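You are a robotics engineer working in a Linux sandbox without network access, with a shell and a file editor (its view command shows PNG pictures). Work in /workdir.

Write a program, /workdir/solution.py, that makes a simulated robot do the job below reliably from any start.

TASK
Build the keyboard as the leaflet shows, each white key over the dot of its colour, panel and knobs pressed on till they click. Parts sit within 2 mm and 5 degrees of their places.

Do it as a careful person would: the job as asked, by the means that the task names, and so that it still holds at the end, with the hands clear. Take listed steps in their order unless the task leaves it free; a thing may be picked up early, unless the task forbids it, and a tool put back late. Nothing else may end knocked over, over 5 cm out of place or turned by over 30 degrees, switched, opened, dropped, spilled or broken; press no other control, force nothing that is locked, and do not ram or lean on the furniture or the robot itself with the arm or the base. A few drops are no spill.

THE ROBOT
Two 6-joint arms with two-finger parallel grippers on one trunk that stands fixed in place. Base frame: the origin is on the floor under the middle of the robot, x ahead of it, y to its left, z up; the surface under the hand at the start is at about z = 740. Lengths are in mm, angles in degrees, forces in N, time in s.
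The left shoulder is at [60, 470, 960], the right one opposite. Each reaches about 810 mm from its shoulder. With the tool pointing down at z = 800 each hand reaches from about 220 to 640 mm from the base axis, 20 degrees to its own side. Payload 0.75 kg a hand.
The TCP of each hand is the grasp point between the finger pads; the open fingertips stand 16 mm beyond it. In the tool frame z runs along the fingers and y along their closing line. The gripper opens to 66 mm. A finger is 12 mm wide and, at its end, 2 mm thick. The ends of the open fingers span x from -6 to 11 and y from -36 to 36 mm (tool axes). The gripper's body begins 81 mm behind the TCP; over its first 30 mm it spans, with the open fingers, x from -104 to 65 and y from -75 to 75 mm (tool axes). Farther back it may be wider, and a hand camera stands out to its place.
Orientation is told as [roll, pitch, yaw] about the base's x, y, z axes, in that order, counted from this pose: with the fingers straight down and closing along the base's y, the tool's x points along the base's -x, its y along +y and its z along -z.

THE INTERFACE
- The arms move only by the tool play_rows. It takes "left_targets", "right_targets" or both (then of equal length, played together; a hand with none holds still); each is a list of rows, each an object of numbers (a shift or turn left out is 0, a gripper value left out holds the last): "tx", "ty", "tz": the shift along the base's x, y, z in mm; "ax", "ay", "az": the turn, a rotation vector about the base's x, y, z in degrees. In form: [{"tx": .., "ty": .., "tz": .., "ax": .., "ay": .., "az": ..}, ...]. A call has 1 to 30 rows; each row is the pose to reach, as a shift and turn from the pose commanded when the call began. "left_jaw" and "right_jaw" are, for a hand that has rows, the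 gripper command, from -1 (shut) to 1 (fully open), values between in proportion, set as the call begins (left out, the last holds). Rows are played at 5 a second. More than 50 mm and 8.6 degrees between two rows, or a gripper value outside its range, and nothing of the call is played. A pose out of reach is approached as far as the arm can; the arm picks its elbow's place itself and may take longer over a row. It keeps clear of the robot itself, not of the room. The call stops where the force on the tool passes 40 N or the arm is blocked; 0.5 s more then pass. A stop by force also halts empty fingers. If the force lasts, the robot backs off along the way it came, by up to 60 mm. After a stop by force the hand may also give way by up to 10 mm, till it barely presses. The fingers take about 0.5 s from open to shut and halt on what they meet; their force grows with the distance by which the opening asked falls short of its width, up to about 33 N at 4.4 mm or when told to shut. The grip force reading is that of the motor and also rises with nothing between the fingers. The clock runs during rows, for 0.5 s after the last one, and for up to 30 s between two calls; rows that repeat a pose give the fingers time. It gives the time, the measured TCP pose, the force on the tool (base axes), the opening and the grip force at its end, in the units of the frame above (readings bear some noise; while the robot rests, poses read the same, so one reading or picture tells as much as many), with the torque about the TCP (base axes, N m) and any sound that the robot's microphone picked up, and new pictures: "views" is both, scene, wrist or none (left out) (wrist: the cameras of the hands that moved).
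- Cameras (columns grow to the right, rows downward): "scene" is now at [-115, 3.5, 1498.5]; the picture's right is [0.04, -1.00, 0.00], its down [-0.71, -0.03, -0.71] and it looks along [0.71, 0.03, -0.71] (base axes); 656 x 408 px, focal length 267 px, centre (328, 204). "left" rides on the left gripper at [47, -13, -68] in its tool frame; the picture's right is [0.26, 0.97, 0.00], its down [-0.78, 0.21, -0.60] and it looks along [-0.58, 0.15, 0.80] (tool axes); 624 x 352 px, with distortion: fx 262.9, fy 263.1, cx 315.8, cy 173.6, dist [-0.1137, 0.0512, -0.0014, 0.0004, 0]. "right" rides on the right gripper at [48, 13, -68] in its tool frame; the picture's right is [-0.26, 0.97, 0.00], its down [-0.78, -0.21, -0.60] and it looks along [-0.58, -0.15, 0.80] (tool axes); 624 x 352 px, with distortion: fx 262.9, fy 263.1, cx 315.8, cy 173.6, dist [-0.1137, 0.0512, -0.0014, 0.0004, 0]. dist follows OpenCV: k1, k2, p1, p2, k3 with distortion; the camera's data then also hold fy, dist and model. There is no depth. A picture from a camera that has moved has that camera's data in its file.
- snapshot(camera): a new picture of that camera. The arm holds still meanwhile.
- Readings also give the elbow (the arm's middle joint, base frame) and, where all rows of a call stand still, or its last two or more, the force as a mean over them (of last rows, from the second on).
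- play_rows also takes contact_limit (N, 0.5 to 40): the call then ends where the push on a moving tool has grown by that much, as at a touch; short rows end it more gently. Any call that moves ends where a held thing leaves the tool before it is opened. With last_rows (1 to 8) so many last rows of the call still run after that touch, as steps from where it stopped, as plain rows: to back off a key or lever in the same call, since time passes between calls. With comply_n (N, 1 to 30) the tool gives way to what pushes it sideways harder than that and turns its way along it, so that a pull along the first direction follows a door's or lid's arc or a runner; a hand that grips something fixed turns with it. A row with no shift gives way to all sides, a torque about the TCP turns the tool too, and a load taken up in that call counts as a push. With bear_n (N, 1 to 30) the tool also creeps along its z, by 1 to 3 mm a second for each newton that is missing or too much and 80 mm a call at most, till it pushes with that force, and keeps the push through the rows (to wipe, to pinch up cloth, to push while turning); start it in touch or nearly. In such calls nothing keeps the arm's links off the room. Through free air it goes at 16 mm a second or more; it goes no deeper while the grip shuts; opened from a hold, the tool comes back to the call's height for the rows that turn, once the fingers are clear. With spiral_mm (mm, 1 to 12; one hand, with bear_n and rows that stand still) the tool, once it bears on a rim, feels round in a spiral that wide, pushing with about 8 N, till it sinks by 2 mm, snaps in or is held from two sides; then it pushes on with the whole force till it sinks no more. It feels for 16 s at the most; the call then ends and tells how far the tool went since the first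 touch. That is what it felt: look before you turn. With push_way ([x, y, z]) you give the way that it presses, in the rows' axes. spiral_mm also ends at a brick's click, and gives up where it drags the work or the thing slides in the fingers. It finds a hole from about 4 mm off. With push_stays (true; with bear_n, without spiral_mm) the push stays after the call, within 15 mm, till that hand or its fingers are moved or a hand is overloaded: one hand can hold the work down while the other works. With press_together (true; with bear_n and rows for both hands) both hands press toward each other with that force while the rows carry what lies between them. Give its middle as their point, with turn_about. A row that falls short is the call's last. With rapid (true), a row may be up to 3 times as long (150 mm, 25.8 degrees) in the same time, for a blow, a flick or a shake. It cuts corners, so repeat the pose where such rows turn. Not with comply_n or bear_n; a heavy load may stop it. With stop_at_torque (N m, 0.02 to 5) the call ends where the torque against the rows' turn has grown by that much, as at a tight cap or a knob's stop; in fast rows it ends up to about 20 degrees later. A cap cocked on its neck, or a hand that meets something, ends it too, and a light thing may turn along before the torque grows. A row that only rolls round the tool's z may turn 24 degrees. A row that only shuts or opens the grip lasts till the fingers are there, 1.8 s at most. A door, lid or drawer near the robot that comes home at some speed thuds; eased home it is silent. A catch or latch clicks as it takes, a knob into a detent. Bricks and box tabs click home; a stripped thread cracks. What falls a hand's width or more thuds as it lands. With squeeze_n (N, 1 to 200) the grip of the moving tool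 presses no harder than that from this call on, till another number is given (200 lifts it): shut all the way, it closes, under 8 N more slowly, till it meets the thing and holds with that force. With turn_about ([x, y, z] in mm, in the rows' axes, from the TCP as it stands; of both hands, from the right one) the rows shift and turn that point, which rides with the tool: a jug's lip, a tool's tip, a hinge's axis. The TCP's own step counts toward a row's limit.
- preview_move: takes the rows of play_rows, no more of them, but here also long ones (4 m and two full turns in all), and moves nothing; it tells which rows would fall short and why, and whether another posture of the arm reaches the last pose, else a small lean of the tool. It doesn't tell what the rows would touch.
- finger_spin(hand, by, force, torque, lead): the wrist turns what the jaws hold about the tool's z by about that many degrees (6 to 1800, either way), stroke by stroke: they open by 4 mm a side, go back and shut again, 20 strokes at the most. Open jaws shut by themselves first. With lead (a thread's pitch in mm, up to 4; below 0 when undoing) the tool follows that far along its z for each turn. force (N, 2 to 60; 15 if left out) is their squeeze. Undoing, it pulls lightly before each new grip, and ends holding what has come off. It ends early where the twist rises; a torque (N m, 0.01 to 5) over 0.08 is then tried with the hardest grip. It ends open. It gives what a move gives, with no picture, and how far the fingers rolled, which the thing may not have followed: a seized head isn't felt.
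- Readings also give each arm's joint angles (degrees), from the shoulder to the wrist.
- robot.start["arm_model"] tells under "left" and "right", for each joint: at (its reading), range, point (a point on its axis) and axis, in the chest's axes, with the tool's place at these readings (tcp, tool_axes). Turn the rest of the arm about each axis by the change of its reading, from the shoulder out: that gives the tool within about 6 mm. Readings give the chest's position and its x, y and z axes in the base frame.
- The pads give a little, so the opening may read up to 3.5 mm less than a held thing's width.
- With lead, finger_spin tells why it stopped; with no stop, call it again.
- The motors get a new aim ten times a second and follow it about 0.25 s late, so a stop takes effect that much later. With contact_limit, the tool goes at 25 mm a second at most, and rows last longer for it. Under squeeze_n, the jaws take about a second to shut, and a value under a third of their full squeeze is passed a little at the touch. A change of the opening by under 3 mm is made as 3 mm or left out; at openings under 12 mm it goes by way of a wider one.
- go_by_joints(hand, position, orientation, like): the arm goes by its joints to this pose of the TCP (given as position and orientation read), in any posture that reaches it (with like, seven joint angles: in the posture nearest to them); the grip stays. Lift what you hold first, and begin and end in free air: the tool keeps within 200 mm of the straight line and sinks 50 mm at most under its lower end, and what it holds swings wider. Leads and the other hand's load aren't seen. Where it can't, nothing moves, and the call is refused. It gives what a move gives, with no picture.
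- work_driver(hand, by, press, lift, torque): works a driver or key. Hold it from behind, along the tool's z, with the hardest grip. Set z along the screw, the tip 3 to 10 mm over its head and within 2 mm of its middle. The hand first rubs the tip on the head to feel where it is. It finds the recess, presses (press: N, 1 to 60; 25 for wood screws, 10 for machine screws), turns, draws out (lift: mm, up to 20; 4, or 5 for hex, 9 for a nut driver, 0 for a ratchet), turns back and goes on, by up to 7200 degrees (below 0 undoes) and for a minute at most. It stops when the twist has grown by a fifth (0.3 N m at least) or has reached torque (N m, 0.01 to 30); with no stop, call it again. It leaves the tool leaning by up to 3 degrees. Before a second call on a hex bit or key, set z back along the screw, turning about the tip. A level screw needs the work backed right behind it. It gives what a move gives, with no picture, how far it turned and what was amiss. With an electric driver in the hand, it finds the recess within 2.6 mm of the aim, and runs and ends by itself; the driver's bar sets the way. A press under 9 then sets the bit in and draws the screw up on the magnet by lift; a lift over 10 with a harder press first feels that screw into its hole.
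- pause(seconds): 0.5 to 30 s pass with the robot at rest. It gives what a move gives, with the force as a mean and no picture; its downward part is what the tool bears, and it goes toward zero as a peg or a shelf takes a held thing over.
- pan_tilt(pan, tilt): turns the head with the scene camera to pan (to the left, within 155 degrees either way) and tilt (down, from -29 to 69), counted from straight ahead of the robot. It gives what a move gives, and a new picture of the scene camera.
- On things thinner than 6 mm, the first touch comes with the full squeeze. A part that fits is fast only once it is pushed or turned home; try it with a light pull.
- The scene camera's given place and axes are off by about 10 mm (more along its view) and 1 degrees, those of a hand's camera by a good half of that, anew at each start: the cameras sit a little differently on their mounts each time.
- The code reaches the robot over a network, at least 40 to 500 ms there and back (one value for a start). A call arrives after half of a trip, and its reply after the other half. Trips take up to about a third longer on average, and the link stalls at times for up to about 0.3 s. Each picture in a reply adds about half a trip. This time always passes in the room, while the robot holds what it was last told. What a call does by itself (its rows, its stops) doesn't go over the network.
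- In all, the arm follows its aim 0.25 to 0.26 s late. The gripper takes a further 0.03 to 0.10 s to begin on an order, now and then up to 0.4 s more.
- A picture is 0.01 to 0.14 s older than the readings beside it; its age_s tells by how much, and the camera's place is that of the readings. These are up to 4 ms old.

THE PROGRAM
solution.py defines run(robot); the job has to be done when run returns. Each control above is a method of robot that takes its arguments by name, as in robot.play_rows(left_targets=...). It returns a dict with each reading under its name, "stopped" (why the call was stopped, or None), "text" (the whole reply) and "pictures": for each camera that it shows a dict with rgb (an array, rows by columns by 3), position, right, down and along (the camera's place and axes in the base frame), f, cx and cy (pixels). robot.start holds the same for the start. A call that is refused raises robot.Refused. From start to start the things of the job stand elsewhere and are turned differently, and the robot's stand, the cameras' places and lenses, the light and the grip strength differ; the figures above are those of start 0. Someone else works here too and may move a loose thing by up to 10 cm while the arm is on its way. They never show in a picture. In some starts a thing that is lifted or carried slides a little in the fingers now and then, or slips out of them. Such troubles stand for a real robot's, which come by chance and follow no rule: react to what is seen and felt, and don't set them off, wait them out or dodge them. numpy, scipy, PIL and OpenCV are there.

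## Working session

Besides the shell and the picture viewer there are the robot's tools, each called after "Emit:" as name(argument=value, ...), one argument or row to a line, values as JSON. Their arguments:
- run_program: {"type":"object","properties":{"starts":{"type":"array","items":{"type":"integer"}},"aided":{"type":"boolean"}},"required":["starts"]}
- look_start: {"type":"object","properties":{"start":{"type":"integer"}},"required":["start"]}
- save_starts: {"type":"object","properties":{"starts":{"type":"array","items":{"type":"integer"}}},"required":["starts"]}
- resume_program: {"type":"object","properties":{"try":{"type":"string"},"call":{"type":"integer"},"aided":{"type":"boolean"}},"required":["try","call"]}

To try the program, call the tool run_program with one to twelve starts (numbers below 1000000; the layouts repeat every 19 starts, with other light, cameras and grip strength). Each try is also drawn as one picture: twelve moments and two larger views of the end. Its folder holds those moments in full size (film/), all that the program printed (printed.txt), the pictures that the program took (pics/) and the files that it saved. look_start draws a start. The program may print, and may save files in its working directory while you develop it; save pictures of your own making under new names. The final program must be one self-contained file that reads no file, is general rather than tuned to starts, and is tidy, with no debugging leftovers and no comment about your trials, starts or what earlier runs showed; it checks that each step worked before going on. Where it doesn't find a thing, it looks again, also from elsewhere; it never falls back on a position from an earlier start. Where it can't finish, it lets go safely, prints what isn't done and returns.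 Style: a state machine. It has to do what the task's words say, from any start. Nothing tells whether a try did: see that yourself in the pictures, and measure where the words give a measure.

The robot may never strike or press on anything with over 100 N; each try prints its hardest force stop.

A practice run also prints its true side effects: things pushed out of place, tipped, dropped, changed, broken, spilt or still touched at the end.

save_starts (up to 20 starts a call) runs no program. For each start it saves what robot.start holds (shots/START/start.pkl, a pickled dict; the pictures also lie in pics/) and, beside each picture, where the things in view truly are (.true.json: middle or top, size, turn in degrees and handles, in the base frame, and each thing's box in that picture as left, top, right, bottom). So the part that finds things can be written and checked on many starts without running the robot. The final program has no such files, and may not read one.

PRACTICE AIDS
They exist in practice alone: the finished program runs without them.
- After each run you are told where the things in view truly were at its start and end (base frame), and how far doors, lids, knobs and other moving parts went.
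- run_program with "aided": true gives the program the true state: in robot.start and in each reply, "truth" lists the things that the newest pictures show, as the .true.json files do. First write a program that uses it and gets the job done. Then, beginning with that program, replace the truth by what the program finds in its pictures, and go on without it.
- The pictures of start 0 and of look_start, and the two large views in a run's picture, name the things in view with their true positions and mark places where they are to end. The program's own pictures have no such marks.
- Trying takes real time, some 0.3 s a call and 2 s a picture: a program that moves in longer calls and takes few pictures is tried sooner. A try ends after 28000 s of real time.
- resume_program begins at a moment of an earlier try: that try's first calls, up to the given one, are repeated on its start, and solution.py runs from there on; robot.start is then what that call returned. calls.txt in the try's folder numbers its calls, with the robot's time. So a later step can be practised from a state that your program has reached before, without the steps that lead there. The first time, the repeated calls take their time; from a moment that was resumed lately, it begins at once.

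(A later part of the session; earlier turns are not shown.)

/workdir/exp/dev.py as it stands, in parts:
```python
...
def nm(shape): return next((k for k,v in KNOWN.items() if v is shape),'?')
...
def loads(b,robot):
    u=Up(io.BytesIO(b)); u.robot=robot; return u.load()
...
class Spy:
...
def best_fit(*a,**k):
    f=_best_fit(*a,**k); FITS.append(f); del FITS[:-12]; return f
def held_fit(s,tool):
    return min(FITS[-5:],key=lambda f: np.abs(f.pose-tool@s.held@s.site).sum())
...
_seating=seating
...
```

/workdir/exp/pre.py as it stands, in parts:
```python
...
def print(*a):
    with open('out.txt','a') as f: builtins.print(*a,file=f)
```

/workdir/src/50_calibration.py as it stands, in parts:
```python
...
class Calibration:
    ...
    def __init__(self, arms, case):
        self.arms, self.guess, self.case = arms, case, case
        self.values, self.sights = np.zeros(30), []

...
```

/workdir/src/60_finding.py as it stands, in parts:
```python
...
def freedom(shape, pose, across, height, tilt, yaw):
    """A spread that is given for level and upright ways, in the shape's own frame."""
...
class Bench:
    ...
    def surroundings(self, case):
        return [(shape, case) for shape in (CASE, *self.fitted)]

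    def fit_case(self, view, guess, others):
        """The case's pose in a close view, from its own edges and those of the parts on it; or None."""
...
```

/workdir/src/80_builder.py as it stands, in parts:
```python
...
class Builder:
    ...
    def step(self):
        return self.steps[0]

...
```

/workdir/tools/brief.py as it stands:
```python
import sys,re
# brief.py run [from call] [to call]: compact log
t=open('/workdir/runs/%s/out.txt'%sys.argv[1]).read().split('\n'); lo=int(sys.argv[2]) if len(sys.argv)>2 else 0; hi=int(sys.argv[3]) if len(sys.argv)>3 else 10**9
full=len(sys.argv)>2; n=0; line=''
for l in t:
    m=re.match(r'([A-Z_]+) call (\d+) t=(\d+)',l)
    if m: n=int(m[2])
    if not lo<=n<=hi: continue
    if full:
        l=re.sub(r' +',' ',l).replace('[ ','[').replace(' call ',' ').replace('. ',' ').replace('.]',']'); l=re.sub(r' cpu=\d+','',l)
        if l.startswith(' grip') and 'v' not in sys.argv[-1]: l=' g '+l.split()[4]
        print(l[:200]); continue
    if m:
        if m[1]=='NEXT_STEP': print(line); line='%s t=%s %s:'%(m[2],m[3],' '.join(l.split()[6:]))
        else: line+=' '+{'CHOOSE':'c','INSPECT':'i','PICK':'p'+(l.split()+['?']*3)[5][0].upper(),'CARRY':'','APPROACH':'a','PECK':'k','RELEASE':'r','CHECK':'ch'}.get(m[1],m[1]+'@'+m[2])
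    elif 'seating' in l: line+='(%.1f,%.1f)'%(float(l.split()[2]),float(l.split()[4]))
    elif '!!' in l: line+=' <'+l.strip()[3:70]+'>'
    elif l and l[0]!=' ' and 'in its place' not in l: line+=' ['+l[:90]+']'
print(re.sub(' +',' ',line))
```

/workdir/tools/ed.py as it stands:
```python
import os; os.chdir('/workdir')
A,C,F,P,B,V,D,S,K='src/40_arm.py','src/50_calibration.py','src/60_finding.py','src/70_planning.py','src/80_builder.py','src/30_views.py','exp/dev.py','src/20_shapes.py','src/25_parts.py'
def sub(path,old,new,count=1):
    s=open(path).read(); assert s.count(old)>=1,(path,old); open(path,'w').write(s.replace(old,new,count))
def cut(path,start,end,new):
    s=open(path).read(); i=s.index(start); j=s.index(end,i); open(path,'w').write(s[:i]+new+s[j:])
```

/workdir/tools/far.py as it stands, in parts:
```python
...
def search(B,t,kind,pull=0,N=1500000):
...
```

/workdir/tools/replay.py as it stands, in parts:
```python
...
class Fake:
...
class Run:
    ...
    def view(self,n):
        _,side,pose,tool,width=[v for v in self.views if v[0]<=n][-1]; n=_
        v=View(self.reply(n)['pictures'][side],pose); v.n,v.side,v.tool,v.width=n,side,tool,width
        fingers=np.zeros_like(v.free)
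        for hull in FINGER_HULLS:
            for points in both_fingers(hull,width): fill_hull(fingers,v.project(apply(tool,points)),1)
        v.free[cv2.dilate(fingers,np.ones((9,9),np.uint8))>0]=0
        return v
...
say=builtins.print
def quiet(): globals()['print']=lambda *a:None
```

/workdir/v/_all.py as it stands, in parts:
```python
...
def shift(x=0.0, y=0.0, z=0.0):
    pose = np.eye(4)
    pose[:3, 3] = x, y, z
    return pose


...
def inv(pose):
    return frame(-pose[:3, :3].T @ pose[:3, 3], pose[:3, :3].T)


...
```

Emit:
run_program(
  starts=[17,36,55,74],
)

```text
start 17: the program ran to its end; ended at 313 s after 95 calls; force stops 0; side effects: none; picture: runs/027_start17/film.png
truly, at the start (base frame, mm): red dot piano key middle [447.0, 390.0, 748.0], turned 72.0 degrees; black piano key middle [355.0, 12.0, 762.0], turned -70.0 degrees; orange dot piano key middle [405.0, -285.0, 757.0], turned -90.0 degrees; black piano key middle [537.0, 148.0, 762.0], turned -92.0 degrees; yellow dot piano key middle [405.0, 110.0, 757.0], turned -87.0 degrees; green dot piano key middle [372.0, -445.0, 755.0], turned 121.0 degrees; black piano key middle [537.0, 191.0, 762.0], turned -91.0 degrees; teal dot piano key middle [380.0, 258.0, 757.0], turned 95.0 degrees; black piano key middle [607.0, 329.0, 746.0], turned 99.0 degrees; blue dot piano key middle [503.0, -279.0, 757.0], turned -168.0 degrees; black piano key middle [414.0, 209.0, 762.0], turned 106.0 degrees; purple dot piano key middle [405.0, 165.0, 757.0], turned -87.0 degrees; pink dot piano key middle [678.0, -348.0, 752.0], turned 2.0 degrees; contact strip middle [630.0, -310.0, 761.0], turned -90.0 degrees; modulation wheel middle [544.0, -380.0, 771.0], turned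 -90.0 degrees; control panel middle [627.0, 190.0, 761.0], turned -90.0 degrees
truly, at the end (base frame, mm): red dot piano key middle [447.0, 390.0, 748.0], turned 72.0 degrees; black piano key middle [355.0, 12.0, 762.0], turned -70.0 degrees; orange dot piano key middle [405.0, -285.0, 757.0], turned -90.0 degrees; black piano key middle [537.0, 148.0, 762.0], turned -92.0 degrees; yellow dot piano key middle [405.0, 110.0, 757.0], turned -87.0 degrees; green dot piano key middle [372.0, -445.0, 755.0], turned 121.0 degrees; black piano key middle [537.0, 191.0, 762.0], turned -91.0 degrees; teal dot piano key middle [380.0, 258.0, 757.0], turned 95.0 degrees; black piano key middle [607.0, 329.0, 746.0], turned 99.0 degrees; blue dot piano key middle [503.0, -279.0, 757.0], turned -168.0 degrees; black piano key middle [414.0, 209.0, 762.0], turned 106.0 degrees; purple dot piano key middle [405.0, 165.0, 757.0], turned -87.0 degrees; pink dot piano key middle [489.0, -166.0, 777.0], turned -90.0 degrees; contact strip middle [514.0, -84.0, 763.0], turned -90.0 degrees; modulation wheel middle [544.0, -380.0, 771.0], turned -90.0 degrees; control panel middle [627.0, 190.0, 761.0], turned -90.0 degrees

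start 36: the program ran to its end; ended at 345 s after 96 calls; force stops 0; side effects: none; picture: runs/027_start36/film.png
truly, at the start (base frame, mm): red dot piano key middle [447.0, 390.0, 748.0], turned 72.0 degrees; black piano key middle [355.0, 12.0, 762.0], turned -70.0 degrees; orange dot piano key middle [405.0, -285.0, 757.0], turned -90.0 degrees; black piano key middle [537.0, 148.0, 762.0], turned -92.0 degrees; yellow dot piano key middle [405.0, 110.0, 757.0], turned -87.0 degrees; green dot piano key middle [372.0, -445.0, 755.0], turned 121.0 degrees; black piano key middle [537.0, 191.0, 762.0], turned -91.0 degrees; teal dot piano key middle [380.0, 258.0, 757.0], turned 95.0 degrees; black piano key middle [607.0, 329.0, 746.0], turned 99.0 degrees; blue dot piano key middle [503.0, -279.0, 757.0], turned -168.0 degrees; black piano key middle [414.0, 209.0, 762.0], turned 106.0 degrees; purple dot piano key middle [405.0, 165.0, 757.0], turned -87.0 degrees; pink dot piano key middle [678.0, -348.0, 752.0], turned 2.0 degrees; contact strip middle [630.0, -310.0, 761.0], turned -90.0 degrees; modulation wheel middle [544.0, -380.0, 771.0], turned -90.0 degrees; control panel middle [627.0, 190.0, 761.0], turned -90.0 degrees
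truly, at the end (base frame, mm): red dot piano key middle [447.0, 390.0, 748.0], turned 72.0 degrees; black piano key middle [355.0, 12.0, 762.0], turned -70.0 degrees; orange dot piano key middle [405.0, -285.0, 757.0], turned -90.0 degrees; black piano key middle [537.0, 148.0, 762.0], turned -92.0 degrees; yellow dot piano key middle [405.0, 110.0, 757.0], turned -87.0 degrees; green dot piano key middle [372.0, -445.0, 755.0], turned 121.0 degrees; black piano key middle [537.0, 191.0, 762.0], turned -91.0 degrees; teal dot piano key middle [380.0, 258.0, 757.0], turned 95.0 degrees; black piano key middle [607.0, 329.0, 746.0], turned 99.0 degrees; blue dot piano key middle [503.0, -279.0, 757.0], turned -168.0 degrees; black piano key middle [414.0, 209.0, 762.0], turned 106.0 degrees; purple dot piano key middle [405.0, 165.0, 757.0], turned -87.0 degrees; pink dot piano key middle [488.0, -167.0, 777.0], turned -90.0 degrees; contact strip middle [513.0, -85.0, 763.0], turned -90.0 degrees; modulation wheel middle [544.0, -380.0, 771.0], turned -90.0 degrees; control panel middle [627.0, 190.0, 761.0], turned -90.0 degrees

start 55: the program ran to its end; ended at 458 s after 125 calls; force stops 0; side effects: none; picture: runs/027_start55/film.png
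truly, at the start (base frame, mm): red dot piano key middle [447.0, 390.0, 748.0], turned 72.0 degrees; black piano key middle [355.0, 12.0, 762.0], turned -70.0 degrees; orange dot piano key middle [405.0, -285.0, 757.0], turned -90.0 degrees; black piano key middle [537.0, 148.0, 762.0], turned -92.0 degrees; yellow dot piano key middle [405.0, 110.0, 757.0], turned -87.0 degrees; green dot piano key middle [372.0, -445.0, 755.0], turned 121.0 degrees; black piano key middle [537.0, 191.0, 762.0], turned -91.0 degrees; teal dot piano key middle [380.0, 258.0, 757.0], turned 95.0 degrees; black piano key middle [607.0, 329.0, 746.0], turned 99.0 degrees; blue dot piano key middle [503.0, -279.0, 757.0], turned -168.0 degrees; black piano key middle [414.0, 209.0, 762.0], turned 106.0 degrees; purple dot piano key middle [405.0, 165.0, 757.0], turned -87.0 degrees; pink dot piano key middle [678.0, -348.0, 752.0], turned 2.0 degrees; contact strip middle [630.0, -310.0, 761.0], turned -90.0 degrees; modulation wheel middle [544.0, -380.0, 771.0], turned -90.0 degrees; control panel middle [627.0, 190.0, 761.0], turned -90.0 degrees
truly, at the end (base frame, mm): red dot piano key middle [447.0, 390.0, 748.0], turned 72.0 degrees; black piano key middle [355.0, 12.0, 762.0], turned -70.0 degrees; orange dot piano key middle [405.0, -285.0, 757.0], turned -90.0 degrees; black piano key middle [538.0, 148.0, 762.0], turned -92.0 degrees; yellow dot piano key middle [405.0, 110.0, 757.0], turned -87.0 degrees; green dot piano key middle [372.0, -445.0, 755.0], turned 121.0 degrees; black piano key middle [538.0, 191.0, 762.0], turned -91.0 degrees; teal dot piano key middle [380.0, 258.0, 757.0], turned 95.0 degrees; black piano key middle [607.0, 329.0, 746.0], turned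 99.0 degrees; blue dot piano key middle [503.0, -279.0, 757.0], turned -168.0 degrees; black piano key middle [414.0, 209.0, 762.0], turned 107.0 degrees; purple dot piano key middle [405.0, 165.0, 757.0], turned -87.0 degrees; pink dot piano key middle [489.0, -165.0, 777.0], turned -90.0 degrees; contact strip middle [514.0, -83.0, 763.0], turned -90.0 degrees; modulation wheel middle [545.0, -380.0, 771.0], turned -90.0 degrees; control panel middle [627.0, 190.0, 761.0], turned -90.0 degrees

start 74: the program ran to its end; ended at 302 s after 91 calls; force stops 0; side effects: none; picture: runs/027_start74/film.png
truly, at the start (base frame, mm): red dot piano key middle [447.0, 390.0, 748.0], turned 72.0 degrees; black piano key middle [355.0, 12.0, 762.0], turned -70.0 degrees; orange dot piano key middle [405.0, -285.0, 757.0], turned -90.0 degrees; black piano key middle [537.0, 148.0, 762.0], turned -92.0 degrees; yellow dot piano key middle [405.0, 110.0, 757.0], turned -87.0 degrees; green dot piano key middle [372.0, -445.0, 755.0], turned 121.0 degrees; black piano key middle [537.0, 191.0, 762.0], turned -91.0 degrees; teal dot piano key middle [380.0, 258.0, 757.0], turned 95.0 degrees; black piano key middle [607.0, 330.0, 746.0], turned 99.0 degrees; blue dot piano key middle [503.0, -279.0, 757.0], turned -168.0 degrees; black piano key middle [413.0, 209.0, 762.0], turned 107.0 degrees; purple dot piano key middle [405.0, 165.0, 757.0], turned -87.0 degrees; pink dot piano key middle [678.0, -348.0, 752.0], turned 2.0 degrees; contact strip middle [630.0, -310.0, 761.0], turned -90.0 degrees; modulation wheel middle [545.0, -380.0, 771.0], turned -90.0 degrees; control panel middle [627.0, 190.0, 761.0], turned -90.0 degrees
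truly, at the end (base frame, mm): red dot piano key middle [447.0, 390.0, 748.0], turned 72.0 degrees; black piano key middle [355.0, 12.0, 762.0], turned -70.0 degrees; orange dot piano key middle [405.0, -285.0, 757.0], turned -90.0 degrees; black piano key middle [537.0, 148.0, 762.0], turned -92.0 degrees; yellow dot piano key middle [405.0, 110.0, 757.0], turned -87.0 degrees; green dot piano key middle [372.0, -445.0, 755.0], turned 121.0 degrees; black piano key middle [537.0, 191.0, 762.0], turned -91.0 degrees; teal dot piano key middle [380.0, 258.0, 757.0], turned 95.0 degrees; black piano key middle [607.0, 330.0, 746.0], turned 99.0 degrees; blue dot piano key middle [503.0, -279.0, 757.0], turned -168.0 degrees; black piano key middle [413.0, 209.0, 762.0], turned 107.0 degrees; purple dot piano key middle [405.0, 165.0, 757.0], turned -87.0 degrees; pink dot piano key middle [490.0, -165.0, 777.0], turned -90.0 degrees; contact strip middle [513.0, -83.0, 768.0], turned -89.0 degrees; modulation wheel middle [545.0, -380.0, 771.0], turned -90.0 degrees; control panel middle [627.0, 190.0, 761.0], turned -90.0 degrees
```

```bash
cd /workdir; for s in 17 36 55 74; do python3 tools/brief.py 027_start$s | cut -c1-500; done; python3 tools/brief.py 027_start74 40 100 v | cut -c1-170
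```

```text
 CALIBRATE@0 SURVEY@24
43 t=174 contact strip: c i pR  a k(1.9,8.0) k(0.9,3.9) r ch(0.8,-0.7) DONE@62
62 t=224 pink key: c i pR  STAGE@69 c i pR  a k(1.2,10.9) k(2.1,8.7) r ch(0.6,-0.2) DONE@94
94 t=307 : FINISH@94 END@95
 CALIBRATE@0 SURVEY@24
43 t=193 contact strip: c i pR  a k(0.4,4.4) r ch(0.7,-0.4) DONE@59
59 t=243 pink key: c i pR  STAGE@66 c i pR  a k(1.0,11.7) k(0.7,11.2) k(0.5,9.9) r ch(0.3,0.4) DONE@95
95 t=339 : FINISH@95 END@96
 CALIBRATE@0 SURVEY@24
43 t=183 contact strip: c i pR  a k(1.2,3.1) r ch(1.0,-0.1) DONE@58
58 t=229 pink key: c i pR  HAND_OVER@68  STAGE@78 c i pR  HAND_OVER@91  STAGE@103 c i pR  a k(0.6,9.7) r ch(0.7,0.3) DONE@124
124 t=453 : FINISH@124 END@125
 CALIBRATE@0 SURVEY@24
43 t=174 contact strip: c i pR  a k(2.5,5.2) r ch(2.1,7.7)(1.3,4.9) DONE@59
59 t=219 pink key: c i pR <66 right hand out of reach, approached as far as the arm can: row 4> [stopped: out of reach] BACK_OFF@66  STAGE@67 c i pR  a k(0.6,9.6) r ch(0.5,0.4) DONE@90
90 t=297 : FINISH@90 END@91
NEXT_STEP 43 t=174 right contact strip
CHOOSE 43 t=174 right contact strip
 -> right strip [188 -229 -2 0 -0 -0] cost 1.0 fit inf site [-0.0 -45.0 3.2] lean 12 open 27
INSPECT 43 t=174 right contact strip
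 observe 45 right gone: ['black'] new: []
 measure 45 46 True [0.77 0.95] strip [-0.2 -1.0 -0.2 0.3 0.1 0.1] at [188.3 -228.4 -2.5 -0.0 0.0 -0.0]
 -> right strip [188 -228 -2 -0 0 -0] cost 1.0 fit 0.7 site [-0.0 -22.0 3.2] lean 12 open 27
PICK 46 t=191 right contact strip
 sink 49 drop 11.0 lag -3.3 miss [-1.41 -0.18 -3.26] [0.4 -0.1 0.3] q [10 60 47 9 71 100] F [-7.1, -1.3, 1.6]
 grip 50 0.0 -> 12.2 33.2
 held 51 share 0.60 change [0.9 0.1 0.3 -0.0 1.0 -0.2]
CARRY 51 t=201 right contact strip
APPROACH 51 t=201 right contact strip
 held 52 share 0.66 change [0.0 0.0 0.0 0.0 -0.0 -0.0]
 case 52 0.74 [0.16 0.15 -0.13 -0.15 -0.15 0.00]
PECK 52 t=205 right contact strip
 sink 55 drop 20.5 lag 0.5 miss [-1.31 0.57 0.53] [0.5 -0.0 -0.4] q [36 54 59 9 61 123] F [-5.7, -5.7, 5.6]
 held 55 share 0.65 change [-0.0 0.1 -0.0 -0.0 -1.1 0.2]
 case 55 0.70 [-0.07 -0.04 0.54 0.02 0.09 0.01]
 seating aside 2.48 rise 5.25 [-1.58 0.19 3.96 1.00 0.26 0.71]
RELEASE 55 t=211 right contact strip
 grip 56 20.8 -> 21.2 0.0
CHECK 57 t=214 right contact strip
 grip 58 66.0 -> 66.1 0.0
 case 58 0.79 [-0.06 -0.10 -0.51 -0.02 0.02 0.01]
 seating aside 2.14 rise 7.74 [-1.28 -0.41 3.96 2.95 -0.01 0.59]
 seated 58 False 0.87 n79 x1.29
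 case 59 0.90 [-0.06 0.24 0.37 0.11 0.10 -0.09]
 seating aside 1.33 rise 4.89 [-0.67 -0.42 2.55 1.82 0.05 0.42]
 seated 59 True 0.91 n157 x1.09
DONE 59 t=219 right contact strip
contact strip is in its place
NEXT_STEP 59 t=219 right pink key
CHOOSE 59 t=219 right pink key
 -> right pink [234 -295 -14 20 21 90] cost 47.6 fit inf site [25.6 0.0 10.0] lean 39 open 46
INSPECT 59 t=219 right pink key
 observe 60 right gone: [] new: []
 measure 60 61 True [0.93 0.93] pink [0.0 0.3 0.8 1.1 -0.2 0.0] at [234.4 -294.5 -13.5 20.5 21.0 90.2]
 -> right pink [234 -295 -13 21 21 90] cost 47.4 fit inf site [24.0 0.0 9.7] lean 32 open 46
PICK 61 t=229 right pink key
 sink 64 drop 11.0 lag 0.4 miss [0.43 -0.06 0.23] [0.2 -0.2 -0.0] q [2 69 36 29 70 100] F [17.2, 0.6, -3.9]
 grip 65 0.0 -> 22.1 32.4
 !! 66 right hand out of reach, approached as far as the arm can: row 4 (row 4: joint 2 at its end (1 is at the shoulder); short by 9.0 mm and 0.0 degrees)
stopped: out of reach
BACK_OFF 66 t=239 right pink key
CARRY 67 t=241 right pink key
STAGE 67 t=241 right pink key
 sink 72 drop 26.0 lag 6.1 miss [0.35 0.37 6.09] [-0.2 0.1 -0.4] q [31 39 99 43 53 61] F [-6.0, -5.5, 10.1]
 grip 73 34.0 -> 33.8 0.0
CHOOSE 74 t=258 right pink key
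 -> right pink [-54 -83 -10 0 0 120] cost 1.7 fit 0.7 site [52.0 0.0 12.8] lean 33 open 35
INSPECT 74 t=258 right pink key
 observe 75 right gone: [] new: []
 measure 75 76 True [0.98 0.94] pink [-0.1 -0.6 0.1 -0.0 -0.1 -0.0] at [-55.4 -80.4 -10.6 0.1 0.0 121.9]
 -> right pink [-55 -80 -11 0 0 122] cost 1.7 fit 0.7 site [52.0 0.0 12.8] lean 33 open 35
PICK 76 t=265 right pink key
 sink 79 drop 11.0 lag -0.3 miss [-0.61 1.18 -0.26] [0.3 0.0 -0.4] q [36 38 98 40 51 67] F [-4.2, -3.6, 2.6]
 grip 80 0.0 -> 21.6 32.8
 held 81 share 0.85 change [-0.2 0.0 0.3 0.0 -0.1 -0.4]
CARRY 81 t=274 right pink key
APPROACH 81 t=274 right pink key
 held 83 share 0.90 change [0.1 0.0 -0.3 0.0 0.4 0.0]
 case 83 0.63 [-0.46 0.25 -0.35 0.07 -0.07 -0.15]
PECK 83 t=284 right pink key
 sink 87 drop 9.0 lag 1.3 miss [0.36 -0.29 1.28] [0.1 0.0 -0.1] q [44 36 95 -47 31 -99] F [-1.4, -1.9, 5.9]
 held 87 share 0.93 change [0.0 0.0 0.1 0.0 0.1 0.0]
 case 87 0.54 [0.18 0.09 -0.25 -0.12 -0.14 -0.02]
 seating aside 0.61 rise 9.58 [-0.23 -0.50 9.50 0.14 0.19 0.14]
RELEASE 87 t=291 right pink key
 grip 88 29.0 -> 28.6 0.1
CHECK 89 t=295 right pink key
 grip 90 66.0 -> 65.5 0.0
 case 90 0.66 [-0.08 -0.29 0.31 0.17 0.27 0.13]
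 seating aside 0.53 rise 0.44 [0.13 0.46 0.10 0.42 -0.25 -0.29]
 seated 90 True 0.96 n110 x1.01
DONE 90 t=297 right pink key
pink key is in its place
NEXT_STEP 90 t=297 right 
FINISH 90 t=297 right 
END 91 t=302
```

```bash
cd /workdir/tools; cat > seat.py <<'E'
from replay import *
import replay; quiet()
for d in sum((sorted(glob.glob('/workdir/runs/%s*'%k)) for k in sys.argv[1].split(',')),[]):
    R=Run(d); out=[]
    for i,(nme,n,blob) in enumerate(R.states):
        if nme!='check': continue
        b=loads(blob,Spy(Fake(R,0))); n2=R.states[i+1][1]; sh=b.step.shape; B=b.bench; views=[]; txt=nm(sh)[:3]+'@%d'%n
        for k in [v[0] for v in R.views if n<v[0]<=n2]:
            v=R.view(k); c=B.fit_case(v,b.case,[(sh,b.case@b.slot)])
            if c is None: txt+=' nocase'; continue
            v.pose=B.case@inv(c)@v.pose; views.append(v)
            for vs in ([v],views)[:1+(len(views)>1)]:
                sights=[(w,sh,B.surroundings(B.case)) for w in vs]; S=B.case@b.slot
                t=best_fit(sights,S,freedom(sh,b.slot,.5,.4,.3,.4),.3,3,(3,2,2))
                f=best_fit(sights,shift(z=4)@S,freedom(sh,b.slot,.5,4,2,.4),freedom(sh,b.slot,.3,3,1.5,.3),10,(3,2,2))
                txt+=' %s%.2f(%.1f,%.1f)x%.2f(%.1f,%.1f)'%('J'*(len(vs)>1),t.share,*replay._seating(sh,inv(S)@t.pose),f.merit/(t.merit+1e-6),*replay._seating(sh,inv(S)@f.pose))
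        if len(sys.argv)<3 or nm(sh) in sys.argv[2].split(',') or len(views)>1: out.append(txt+' '+R.states[i+1][0][:2])
    say(d[-12:],'\n   '.join(out),flush=True)
E
python3 seat.py 027,026,025 strip 2>&1 | cut -c1-230
```

```text
Traceback (most recent call last):
  File "/workdir/tools/seat.py", line 9, in <module>
    v=R.view(k); c=B.fit_case(v,b.case,[(sh,b.case@b.slot)])
                   ~~~~~~~~~~^^^^^^^^^^^^^^^^^^^^^^^^^^^^^^^
  File "/workdir/exp/dev.py", line 57, in g
    r=f(self,*a,**k); after(self,r,pre,*a,**k); return r
                      ~~~~~^^^^^^^^^^^^^^^^^^^
  File "/workdir/exp/dev.py", line 70, in <lambda>
    hook(Bench,'fit_case',lambda s,r,pre,view,guess,*a,**k: print('    case',view.n,'%.2f'%next((f for f in FITS if f.pose is r),FITS[-1]).share,None if r is None else fm(untwist(inv(guess)@r),2)))
                                                                                                                                 ~~~~^^^^
IndexError: list index out of range
```

```bash
cd /workdir; python3 - <<'E'
import sys; sys.path.insert(0,'/workdir/tools')
from ed import *
sub(D,"def held_fit(","Fit.__init__.__globals__['best_fit']=best_fit\ndef held_fit(")
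E
cd tools; python3 seat.py 027,026,025 strip 2>&1 | cut -c1-230
```

```text
/027_start17 str@61 0.95(0.7,-0.6)x1.00(0.8,-0.7) do
/027_start36 str@58 0.94(0.6,-0.4)x1.00(0.6,-0.4) do
/027_start55 str@57 0.94(0.9,-0.2)x1.00(1.0,-0.1) do
/027_start74 str@57 0.87(2.6,1.2)x1.29(2.1,7.7) 0.91(0.2,1.4)x1.08(1.3,4.9) J0.88(1.7,5.9)x1.12(2.1,7.4) do
026_start152 str@54 0.95(0.3,-0.2)x1.00(0.3,-0.2) do
   bla@237 0.51(1.3,1.3)x1.71(2.1,3.4) 0.58(0.9,0.6)x1.30(1.3,2.0) J0.62(0.7,-0.2)x1.02(0.6,0.3) do
   bla@296 0.72(0.9,0.0)x1.37(1.0,3.2) 0.84(0.6,-0.1)x1.06(0.7,-0.0) J0.78(0.8,-0.1)x1.03(0.9,-0.1) do
   bla@332 0.75(1.0,0.1)x1.43(0.8,2.9) 0.63(0.7,0.6)x1.20(0.6,3.3) J0.73(1.0,0.0)x1.00(1.0,0.5) do
   bla@362 0.70(0.8,0.0)x1.40(0.5,9.4) 0.59(0.8,0.4)x1.42(1.3,5.2) J0.65(0.5,0.2)x0.89(0.9,0.4) 0.73(0.6,-0.1)x0.80(0.9,3.2) J0.61(0.8,0.4)x0.90(0.5,0.8) do
026_start157 str@54 0.97(0.5,-0.2)x1.00(0.5,-0.3) do
   bla@265 0.57(1.3,1.3)x1.34(1.8,12.8) 0.47(0.8,1.1)x1.87(0.6,3.3) J0.50(1.6,2.6)x1.52(0.6,3.0) 0.59(0.4,0.1)x1.48(0.7,-0.7) J0.50(1.2,1.0)x1.29(0.9,2.8) do
   bla@296 0.57(0.3,-0.1)x1.51(0.6,10.8) 0.75(0.7,-0.2)x1.02(0.7,-0.6) J0.64(0.4,0.5)x1.20(0.4,0.0) do
   bla@326 0.59(1.3,0.3)x1.25(2.0,10.2) 0.59(1.0,0.4)x1.11(0.7,0.2) J0.56(1.2,-0.8)x1.38(1.4,-0.7) do
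   bla@359 0.60(0.6,-0.1)x1.67(1.6,10.5) 0.56(0.9,0.4)x1.44(0.4,3.7) J0.56(0.6,2.3)x1.36(0.6,3.4) 0.57(1.1,0.1)x1.27(0.5,3.5) J0.55(1.3,3.1)x1.36(0.5,3.3) me
   bla@400 0.55(0.8,0.3)x1.51(0.9,9.0) 0.70(0.7,0.2)x1.18(0.9,0.5) J0.61(0.7,0.7)x1.21(0.5,0.1) do
026_start158 str@58 0.97(0.5,0.0)x1.00(0.5,0.0) do
   bla@265 0.56(0.6,1.8)x1.49(1.1,5.3) 0.69(0.8,0.3)x0.76(1.5,3.7) J0.59(1.3,1.4)x1.10(2.1,1.8) do
   bla@330 0.56(1.3,1.0)x1.65(1.7,8.4) 0.47(0.5,0.6)x2.11(0.3,0.9) J0.49(1.2,0.9)x1.33(1.4,2.2) do
   bla@362 0.64(0.8,0.7)x1.33(0.4,9.4) 0.57(0.7,1.0)x1.38(0.5,2.3) J0.59(0.8,0.1)x1.11(0.9,0.1) 0.56(0.7,1.0)x1.39(0.6,2.3) J0.59(0.8,0.2)x1.13(0.9,0.3) me
   bla@371 0.56(0.9,0.2)x2.56(1.7,7.0) 0.62(1.6,1.0)x1.09(1.9,1.6) J0.55(1.3,0.4)x1.43(1.1,0.3) do
   bla@401 0.55(1.7,0.4)x1.80(1.4,9.8) 0.70(0.7,0.4)x1.15(0.8,2.2) J0.56(1.0,1.8)x1.20(0.8,2.9) do
026_start160 str@57 0.97(0.6,-0.2)x1.01(0.7,-0.5) do
   bla@247 0.52(0.5,0.3)x1.59(1.4,3.7) 0.77(0.9,-0.2)x0.97(0.9,0.1) J0.58(0.4,0.5)x1.12(0.4,0.2) do
   bla@266 0.62(0.7,1.1)x1.36(1.4,11.1) 0.78(0.5,0.3)x1.03(0.5,1.0) J0.64(0.4,1.1)x1.29(0.8,-0.6) do
   bla@328 0.55(1.6,0.7)x1.86(1.0,8.9) 0.64(1.2,0.6)x1.15(1.9,1.4) J0.54(1.2,0.4)x1.13(1.7,0.1) do
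026_start161 str@81 0.97(0.7,-0.2)x1.01(0.8,-0.3) do
   bla@317 0.48(1.2,-0.3)x1.91(1.8,6.5) 0.47(1.9,0.7)x1.14(2.4,1.9) J0.38(1.0,-1.7)x1.97(1.7,-0.9) do
   bla@351 0.45(1.3,1.6)x1.72(2.3,2.6) 0.61(0.4,0.1)x1.03(0.5,0.6) J0.46(0.4,-0.2)x1.14(2.3,-1.4) do
   bla@388 0.51(1.5,0.5)x1.53(0.9,10.0) 0.43(1.9,0.9)x1.19(2.7,2.8) J0.37(1.5,-1.0)x1.63(1.9,-0.6) do
   bla@429 0.51(1.7,0.6)x2.03(2.0,8.9) 0.39(1.0,0.6)x1.95(0.4,1.1) J0.51(1.7,-1.2)x1.16(1.7,-1.2) do
026_start164 str@60 0.96(0.6,-0.2)x1.00(0.6,-0.3) do
   bla@270 0.61(1.1,1.1)x1.50(1.1,3.3) 0.77(0.4,0.1)x1.00(0.5,0.4) J0.65(0.1,0.7)x1.12(0.6,0.5) do
   bla@309 0.62(1.1,0.1)x1.40(0.9,11.2) 0.80(0.6,0.0)x1.01(0.7,0.2) J0.64(0.8,-0.1)x1.23(0.7,0.5) do
   bla@347 0.58(0.9,1.0)x1.47(1.4,2.9) 0.63(1.1,0.6)x1.05(1.7,1.0) J0.54(0.4,-0.6)x1.28(1.1,-0.4) do
   bla@391 0.54(1.1,0.2)x1.60(2.0,11.0) 0.56(0.7,0.9)x1.36(0.7,2.7) J0.55(0.9,-0.0)x1.25(1.2,-0.3) 0.55(0.5,0.5)x1.88(0.3,0.5) J0.58(0.5,-0.1)x1.17(1.2,-0.4) do
026_start165 str@72 0.96(0.3,0.2)x1.00(0.3,0.3) do
   bla@316 0.65(0.8,0.1)x1.24(0.8,11.2) 0.59(0.8,0.5)x1.14(1.5,2.1) J0.63(0.8,-0.3)x0.93(1.0,0.1) do
   bla@420 0.65(1.1,0.0)x1.30(0.6,9.1) 0.65(0.6,0.2)x0.94(1.0,2.0) J0.70(1.1,-0.4)x1.04(1.3,-0.1) do
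026_start166 str@61 0.96(0.3,-0.2)x1.01(0.5,-0.6) do
   bla@349 0.55(1.2,0.8)x1.72(0.7,11.6) 0.65(0.5,0.2)x1.12(0.4,-0.2) J0.58(1.2,-0.2)x1.06(0.8,0.8) do
   bla@379 0.57(0.3,0.5)x1.86(0.6,10.0) 0.81(0.8,-0.1)x0.92(0.8,0.5) J0.66(0.5,0.3)x1.24(0.4,0.2) do
026_start169 str@67 0.93(1.2,-0.5)x1.02(1.4,-1.0) do
026_start170 str@63 0.96(0.6,-0.4)x1.01(0.7,-0.5) do
   bla@304 0.65(0.4,0.2)x1.34(0.8,10.4) 0.75(0.3,0.3)x1.07(0.4,1.1) J0.68(0.4,0.2)x1.07(0.5,0.4) do
   bla@335 0.61(0.3,-0.3)x1.61(0.6,0.1) 0.62(0.5,0.1)x1.25(0.3,0.1) J0.62(0.3,-0.3)x1.43(0.6,-0.2) do
025_start134 str@54 0.95(0.6,-0.5)x1.01(0.8,-0.9) do
   bla@292 0.62(0.8,0.4)x1.28(1.5,9.6) 0.74(0.6,0.6)x1.09(1.0,2.9) J0.65(0.9,1.2)x1.11(1.1,3.3) do
   bla@323 0.56(1.0,0.5)x1.49(1.5,2.1) 0.49(1.4,1.1)x2.02(0.8,1.2) J0.60(0.8,-0.1)x1.08(1.0,-0.1) do
   bla@381 0.55(1.0,1.1)x1.58(0.5,11.5) 0.58(1.3,0.9)x1.08(2.0,1.5) J0.55(0.6,-0.4)x1.11(0.8,-0.2) do
025_start135 str@54 0.98(0.7,-0.2)x1.00(0.7,-0.3) do
   bla@254 0.61(0.7,1.1)x1.35(1.7,9.3) 0.73(0.4,0.5)x0.93(0.5,0.9) J0.65(0.6,0.9)x0.89(0.8,0.5) do
   bla@271 0.56(0.9,0.8)x1.57(1.3,12.2) 0.70(0.2,0.7)x1.16(0.6,3.8) J0.61(0.5,1.6)x1.17(0.8,3.5) do
   bla@290 0.54(0.9,0.3)x1.58(1.7,17.1) 0.54(0.4,0.4)x1.63(0.4,0.4) J0.53(0.1,-0.0)x1.19(0.3,0.1) do
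   bla@322 0.57(1.0,0.1)x1.57(1.4,4.1) 0.56(1.6,0.8)x1.23(2.0,1.4) J0.47(1.0,-1.0)x1.30(1.3,-0.5) do
   bla@358 0.51(0.7,1.8)x1.89(0.7,9.9) 0.71(0.2,-0.1)x1.20(0.5,-0.1) J0.64(0.3,-0.1)x0.88(0.5,0.6) do
025_start136 str@57 0.96(0.6,-0.2)x1.00(0.6,-0.3) do
   bla@295 0.52(1.9,1.2)x2.11(1.2,8.7) 0.77(0.9,0.6)x0.90(0.9,0.7) J0.66(1.0,1.2)x1.06(1.1,0.7) do
   bla@315 0.50(1.4,0.7)x1.98(1.2,8.8) 0.63(0.7,0.6)x1.49(0.6,0.8) J0.58(0.3,-0.2)x1.16(0.4,-0.1) do
   bla@341 0.51(1.7,0.9)x2.42(1.1,9.9) 0.73(0.8,0.5)x1.06(0.8,0.6) J0.61(0.9,1.1)x1.18(1.2,2.0) do
   bla@371 0.60(1.4,1.2)x1.27(1.3,15.3) 0.60(0.8,1.0)x1.24(0.7,1.9) J0.53(1.3,1.5)x1.40(1.2,1.4) do
   bla@412 0.54(1.2,1.1)x1.80(1.2,11.9) 0.49(0.5,0.9)x1.75(0.6,2.7) J0.59(0.3,0.9)x1.13(0.4,1.1) 0.57(0.5,0.5)x1.73(0.4,0.1) J0.51(0.6,0.6)x1.66(0.3,0.7) do
025_start140 str@58 0.95(0.8,-0.5)x1.01(0.9,-0.7) do
   bla@307 0.55(0.7,0.0)x1.39(0.9,2.7) 0.45(1.3,1.1)x2.01(0.7,1.4) J0.53(0.7,-0.3)x1.22(0.8,0.1) do
   bla@337 0.56(1.3,1.2)x1.36(1.5,8.5) 0.74(0.5,0.2)x1.03(0.5,0.8) J0.59(0.4,0.7)x1.16(1.1,-0.1) do
   bla@387 0.58(0.6,1.3)x1.39(1.8,10.0) 0.58(0.7,0.5)x1.43(0.1,0.8) J0.58(0.4,-0.5)x1.03(1.9,-0.2) do
   whe@417 0.17(1.0,-0.1)x2.88(0.5,1.9) 0.33(0.8,0.2)x0.91(0.3,1.2) J0.25(1.0,0.1)x0.87(0.4,2.4) do
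025_start143 str@70 0.97(0.6,0.1)x1.01(0.5,0.2) do
   bla@329 0.60(0.3,-0.4)x1.31(0.6,10.0) 0.59(0.5,-0.0)x1.07(0.6,-0.8) J0.58(0.5,0.4)x1.10(0.4,-0.3) do
   bla@389 0.54(1.4,1.7)x1.54(0.4,9.8) 0.42(2.2,1.5)x1.62(1.3,2.5) J0.50(1.3,-0.6)x1.30(1.8,2.5) 0.43(2.5,1.8)x1.51(1.4,3.1) J0.51(1.2,-0.5)x1.10(0.9,0.4) me
   bla@399 0.47(1.1,1.4)x2.15(1.0,14.9) 0.43(1.6,0.7)x1.80(0.5,-0.5) J0.43(0.8,0.3)x1.49(2.0,1.3) do
   bla@431 0.50(1.0,1.8)x1.75(1.0,10.8) 0.40(1.7,0.8)x1.82(0.5,-0.0) J0.44(0.7,-0.3)x1.38(0.2,0.1) do
   whe@453 0.10(0.3,0.0)x3.21(0.6,9.0) 0.42(0.6,-0.3)x1.05(0.3,-0.9) J0.29(0.4,-0.5)x1.02(0.4,-1.3) do
025_start144 str@58 0.97(0.4,-0.1)x1.00(0.5,-0.3) do
   bla@369 0.58(1.2,1.4)x1.41(1.4,3.3) 0.67(0.3,0.3)x1.08(0.3,-0.1) J0.62(1.2,-0.4)x1.03(0.7,0.5) do
   bla@406 0.56(1.4,1.6)x1.60(0.6,2.6) 0.61(0.8,0.7)x1.37(0.1,0.1) J0.68(0.2,0.4)x1.01(0.3,0.3) do
025_start148 str@55 0.95(1.0,-0.3)x0.99(1.0,-0.3) do
   bla@240 0.55(0.4,0.3)x1.44(1.7,2.7) 0.46(0.7,0.4)x2.47(0.7,-0.0) J0.62(0.9,-0.3)x1.04(0.6,0.0) do
   bla@256 0.61(0.8,0.5)x1.50(1.4,11.7) 0.62(0.4,0.2)x1.18(0.5,2.5) J0.56(0.8,1.3)x1.13(0.9,2.7) do
   bla@275 0.49(0.3,0.2)x1.26(1.7,5.2) 0.49(0.8,0.5)x1.72(0.4,0.2) J0.60(0.5,-0.7)x0.96(0.1,-0.5) do
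   bla@305 0.62(0.9,1.2)x1.31(0.7,10.6) 0.52(0.9,0.8)x1.57(0.4,0.2) J0.63(0.7,-0.3)x0.97(1.0,0.1) do
   whe@370 0.07(0.4,-0.0)x1.62(0.6,7.0) 0.14(0.4,-0.2)x1.02(0.1,-0.4) J0.10(0.5,-0.2)x1.05(1.0,5.9) 0.16(0.4,-0.2)x1.02(0.2,-0.7) J0.12(0.4,-0.2)x1.04(0.2,9.6) me
025_start149 str@61 0.96(0.5,-0.2)x1.01(0.7,-0.5) do
   bla@256 0.54(0.8,0.7)x1.54(1.8,4.8) 0.54(1.0,0.8)x1.26(1.4,2.4) J0.50(1.5,0.9)x1.30(1.8,0.7) do
   bla@272 0.57(0.9,0.6)x1.48(1.4,10.1) 0.73(0.4,0.1)x1.01(0.3,0.2) J0.65(0.8,0.7)x0.98(1.0,0.2) do
   bla@292 0.52(1.2,1.0)x1.65(2.2,10.4) 0.63(0.6,0.5)x1.46(0.8,0.5) J0.67(0.3,-0.3)x0.91(0.2,-0.3) do
   bla@323 0.54(0.7,0.3)x1.69(1.0,8.2) 0.67(0.5,0.3)x1.15(0.7,1.5) J0.62(1.0,-0.3)x1.16(1.3,-0.3) do
   bla@355 0.58(0.6,0.4)x1.67(0.8,7.2) 0.66(1.2,0.6)x1.04(1.6,1.1) J0.55(0.3,-0.4)x1.12(1.1,0.4) do
```

```bash
cd /workdir/tools; python3 seat.py 026,025 red,orange,yellow,green,teal,blue,purple,pink,panel 2>&1 | grep -v "bla@\|whe@\|kno@" > /tmp/seat.txt; python3 - <<'E'
import re,numpy as np
rows=[];run=''
for l in open('/tmp/seat.txt'):
    if 'start' in l: run=l.split()[0]
    m=re.search(r'(\w+)@(\d+) ([\d.]+)\(([-\d.]+),([-\d.]+)\)x([\d.]+)\(([-\d.]+),([-\d.]+)\)',l)
    if m:
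        v=[float(x) for x in m.groups()[2:]]; rows.append(v)
        if v[1]>1.5 or v[2]>1.2 or v[4]>1.6 or v[5]>1.5 or v[0]<.75: print(run,l.strip()[-150:])
rows=np.array(rows); print(len(rows)); print(np.percentile(rows,[1,10,50,90,99],axis=0).round(2))
E
```

```text
026_start158 ora@110 0.92(0.5,-0.3)x1.06(1.3,7.5) do
026_start161 pan@550 0.92(0.6,1.3)x1.03(0.6,1.6) do
026_start164 blu@180 0.93(0.1,-0.3)x1.10(0.9,7.0) do
026_start169 ora@106 0.84(0.6,-0.3)x1.03(1.4,6.7) do
025_start134 ora@96 0.91(0.5,-0.2)x1.07(1.2,6.7) do
159
[[ 0.84  0.16 -0.44  0.99  0.2  -0.5 ]
 [ 0.88  0.3  -0.3   1.    0.3  -0.4 ]
 [ 0.93  0.5  -0.2   1.01  0.5  -0.1 ]
 [ 0.97  0.7   0.42  1.02  0.7   0.8 ]
 [ 0.98  0.9   1.08  1.06  1.24  6.83]]
```

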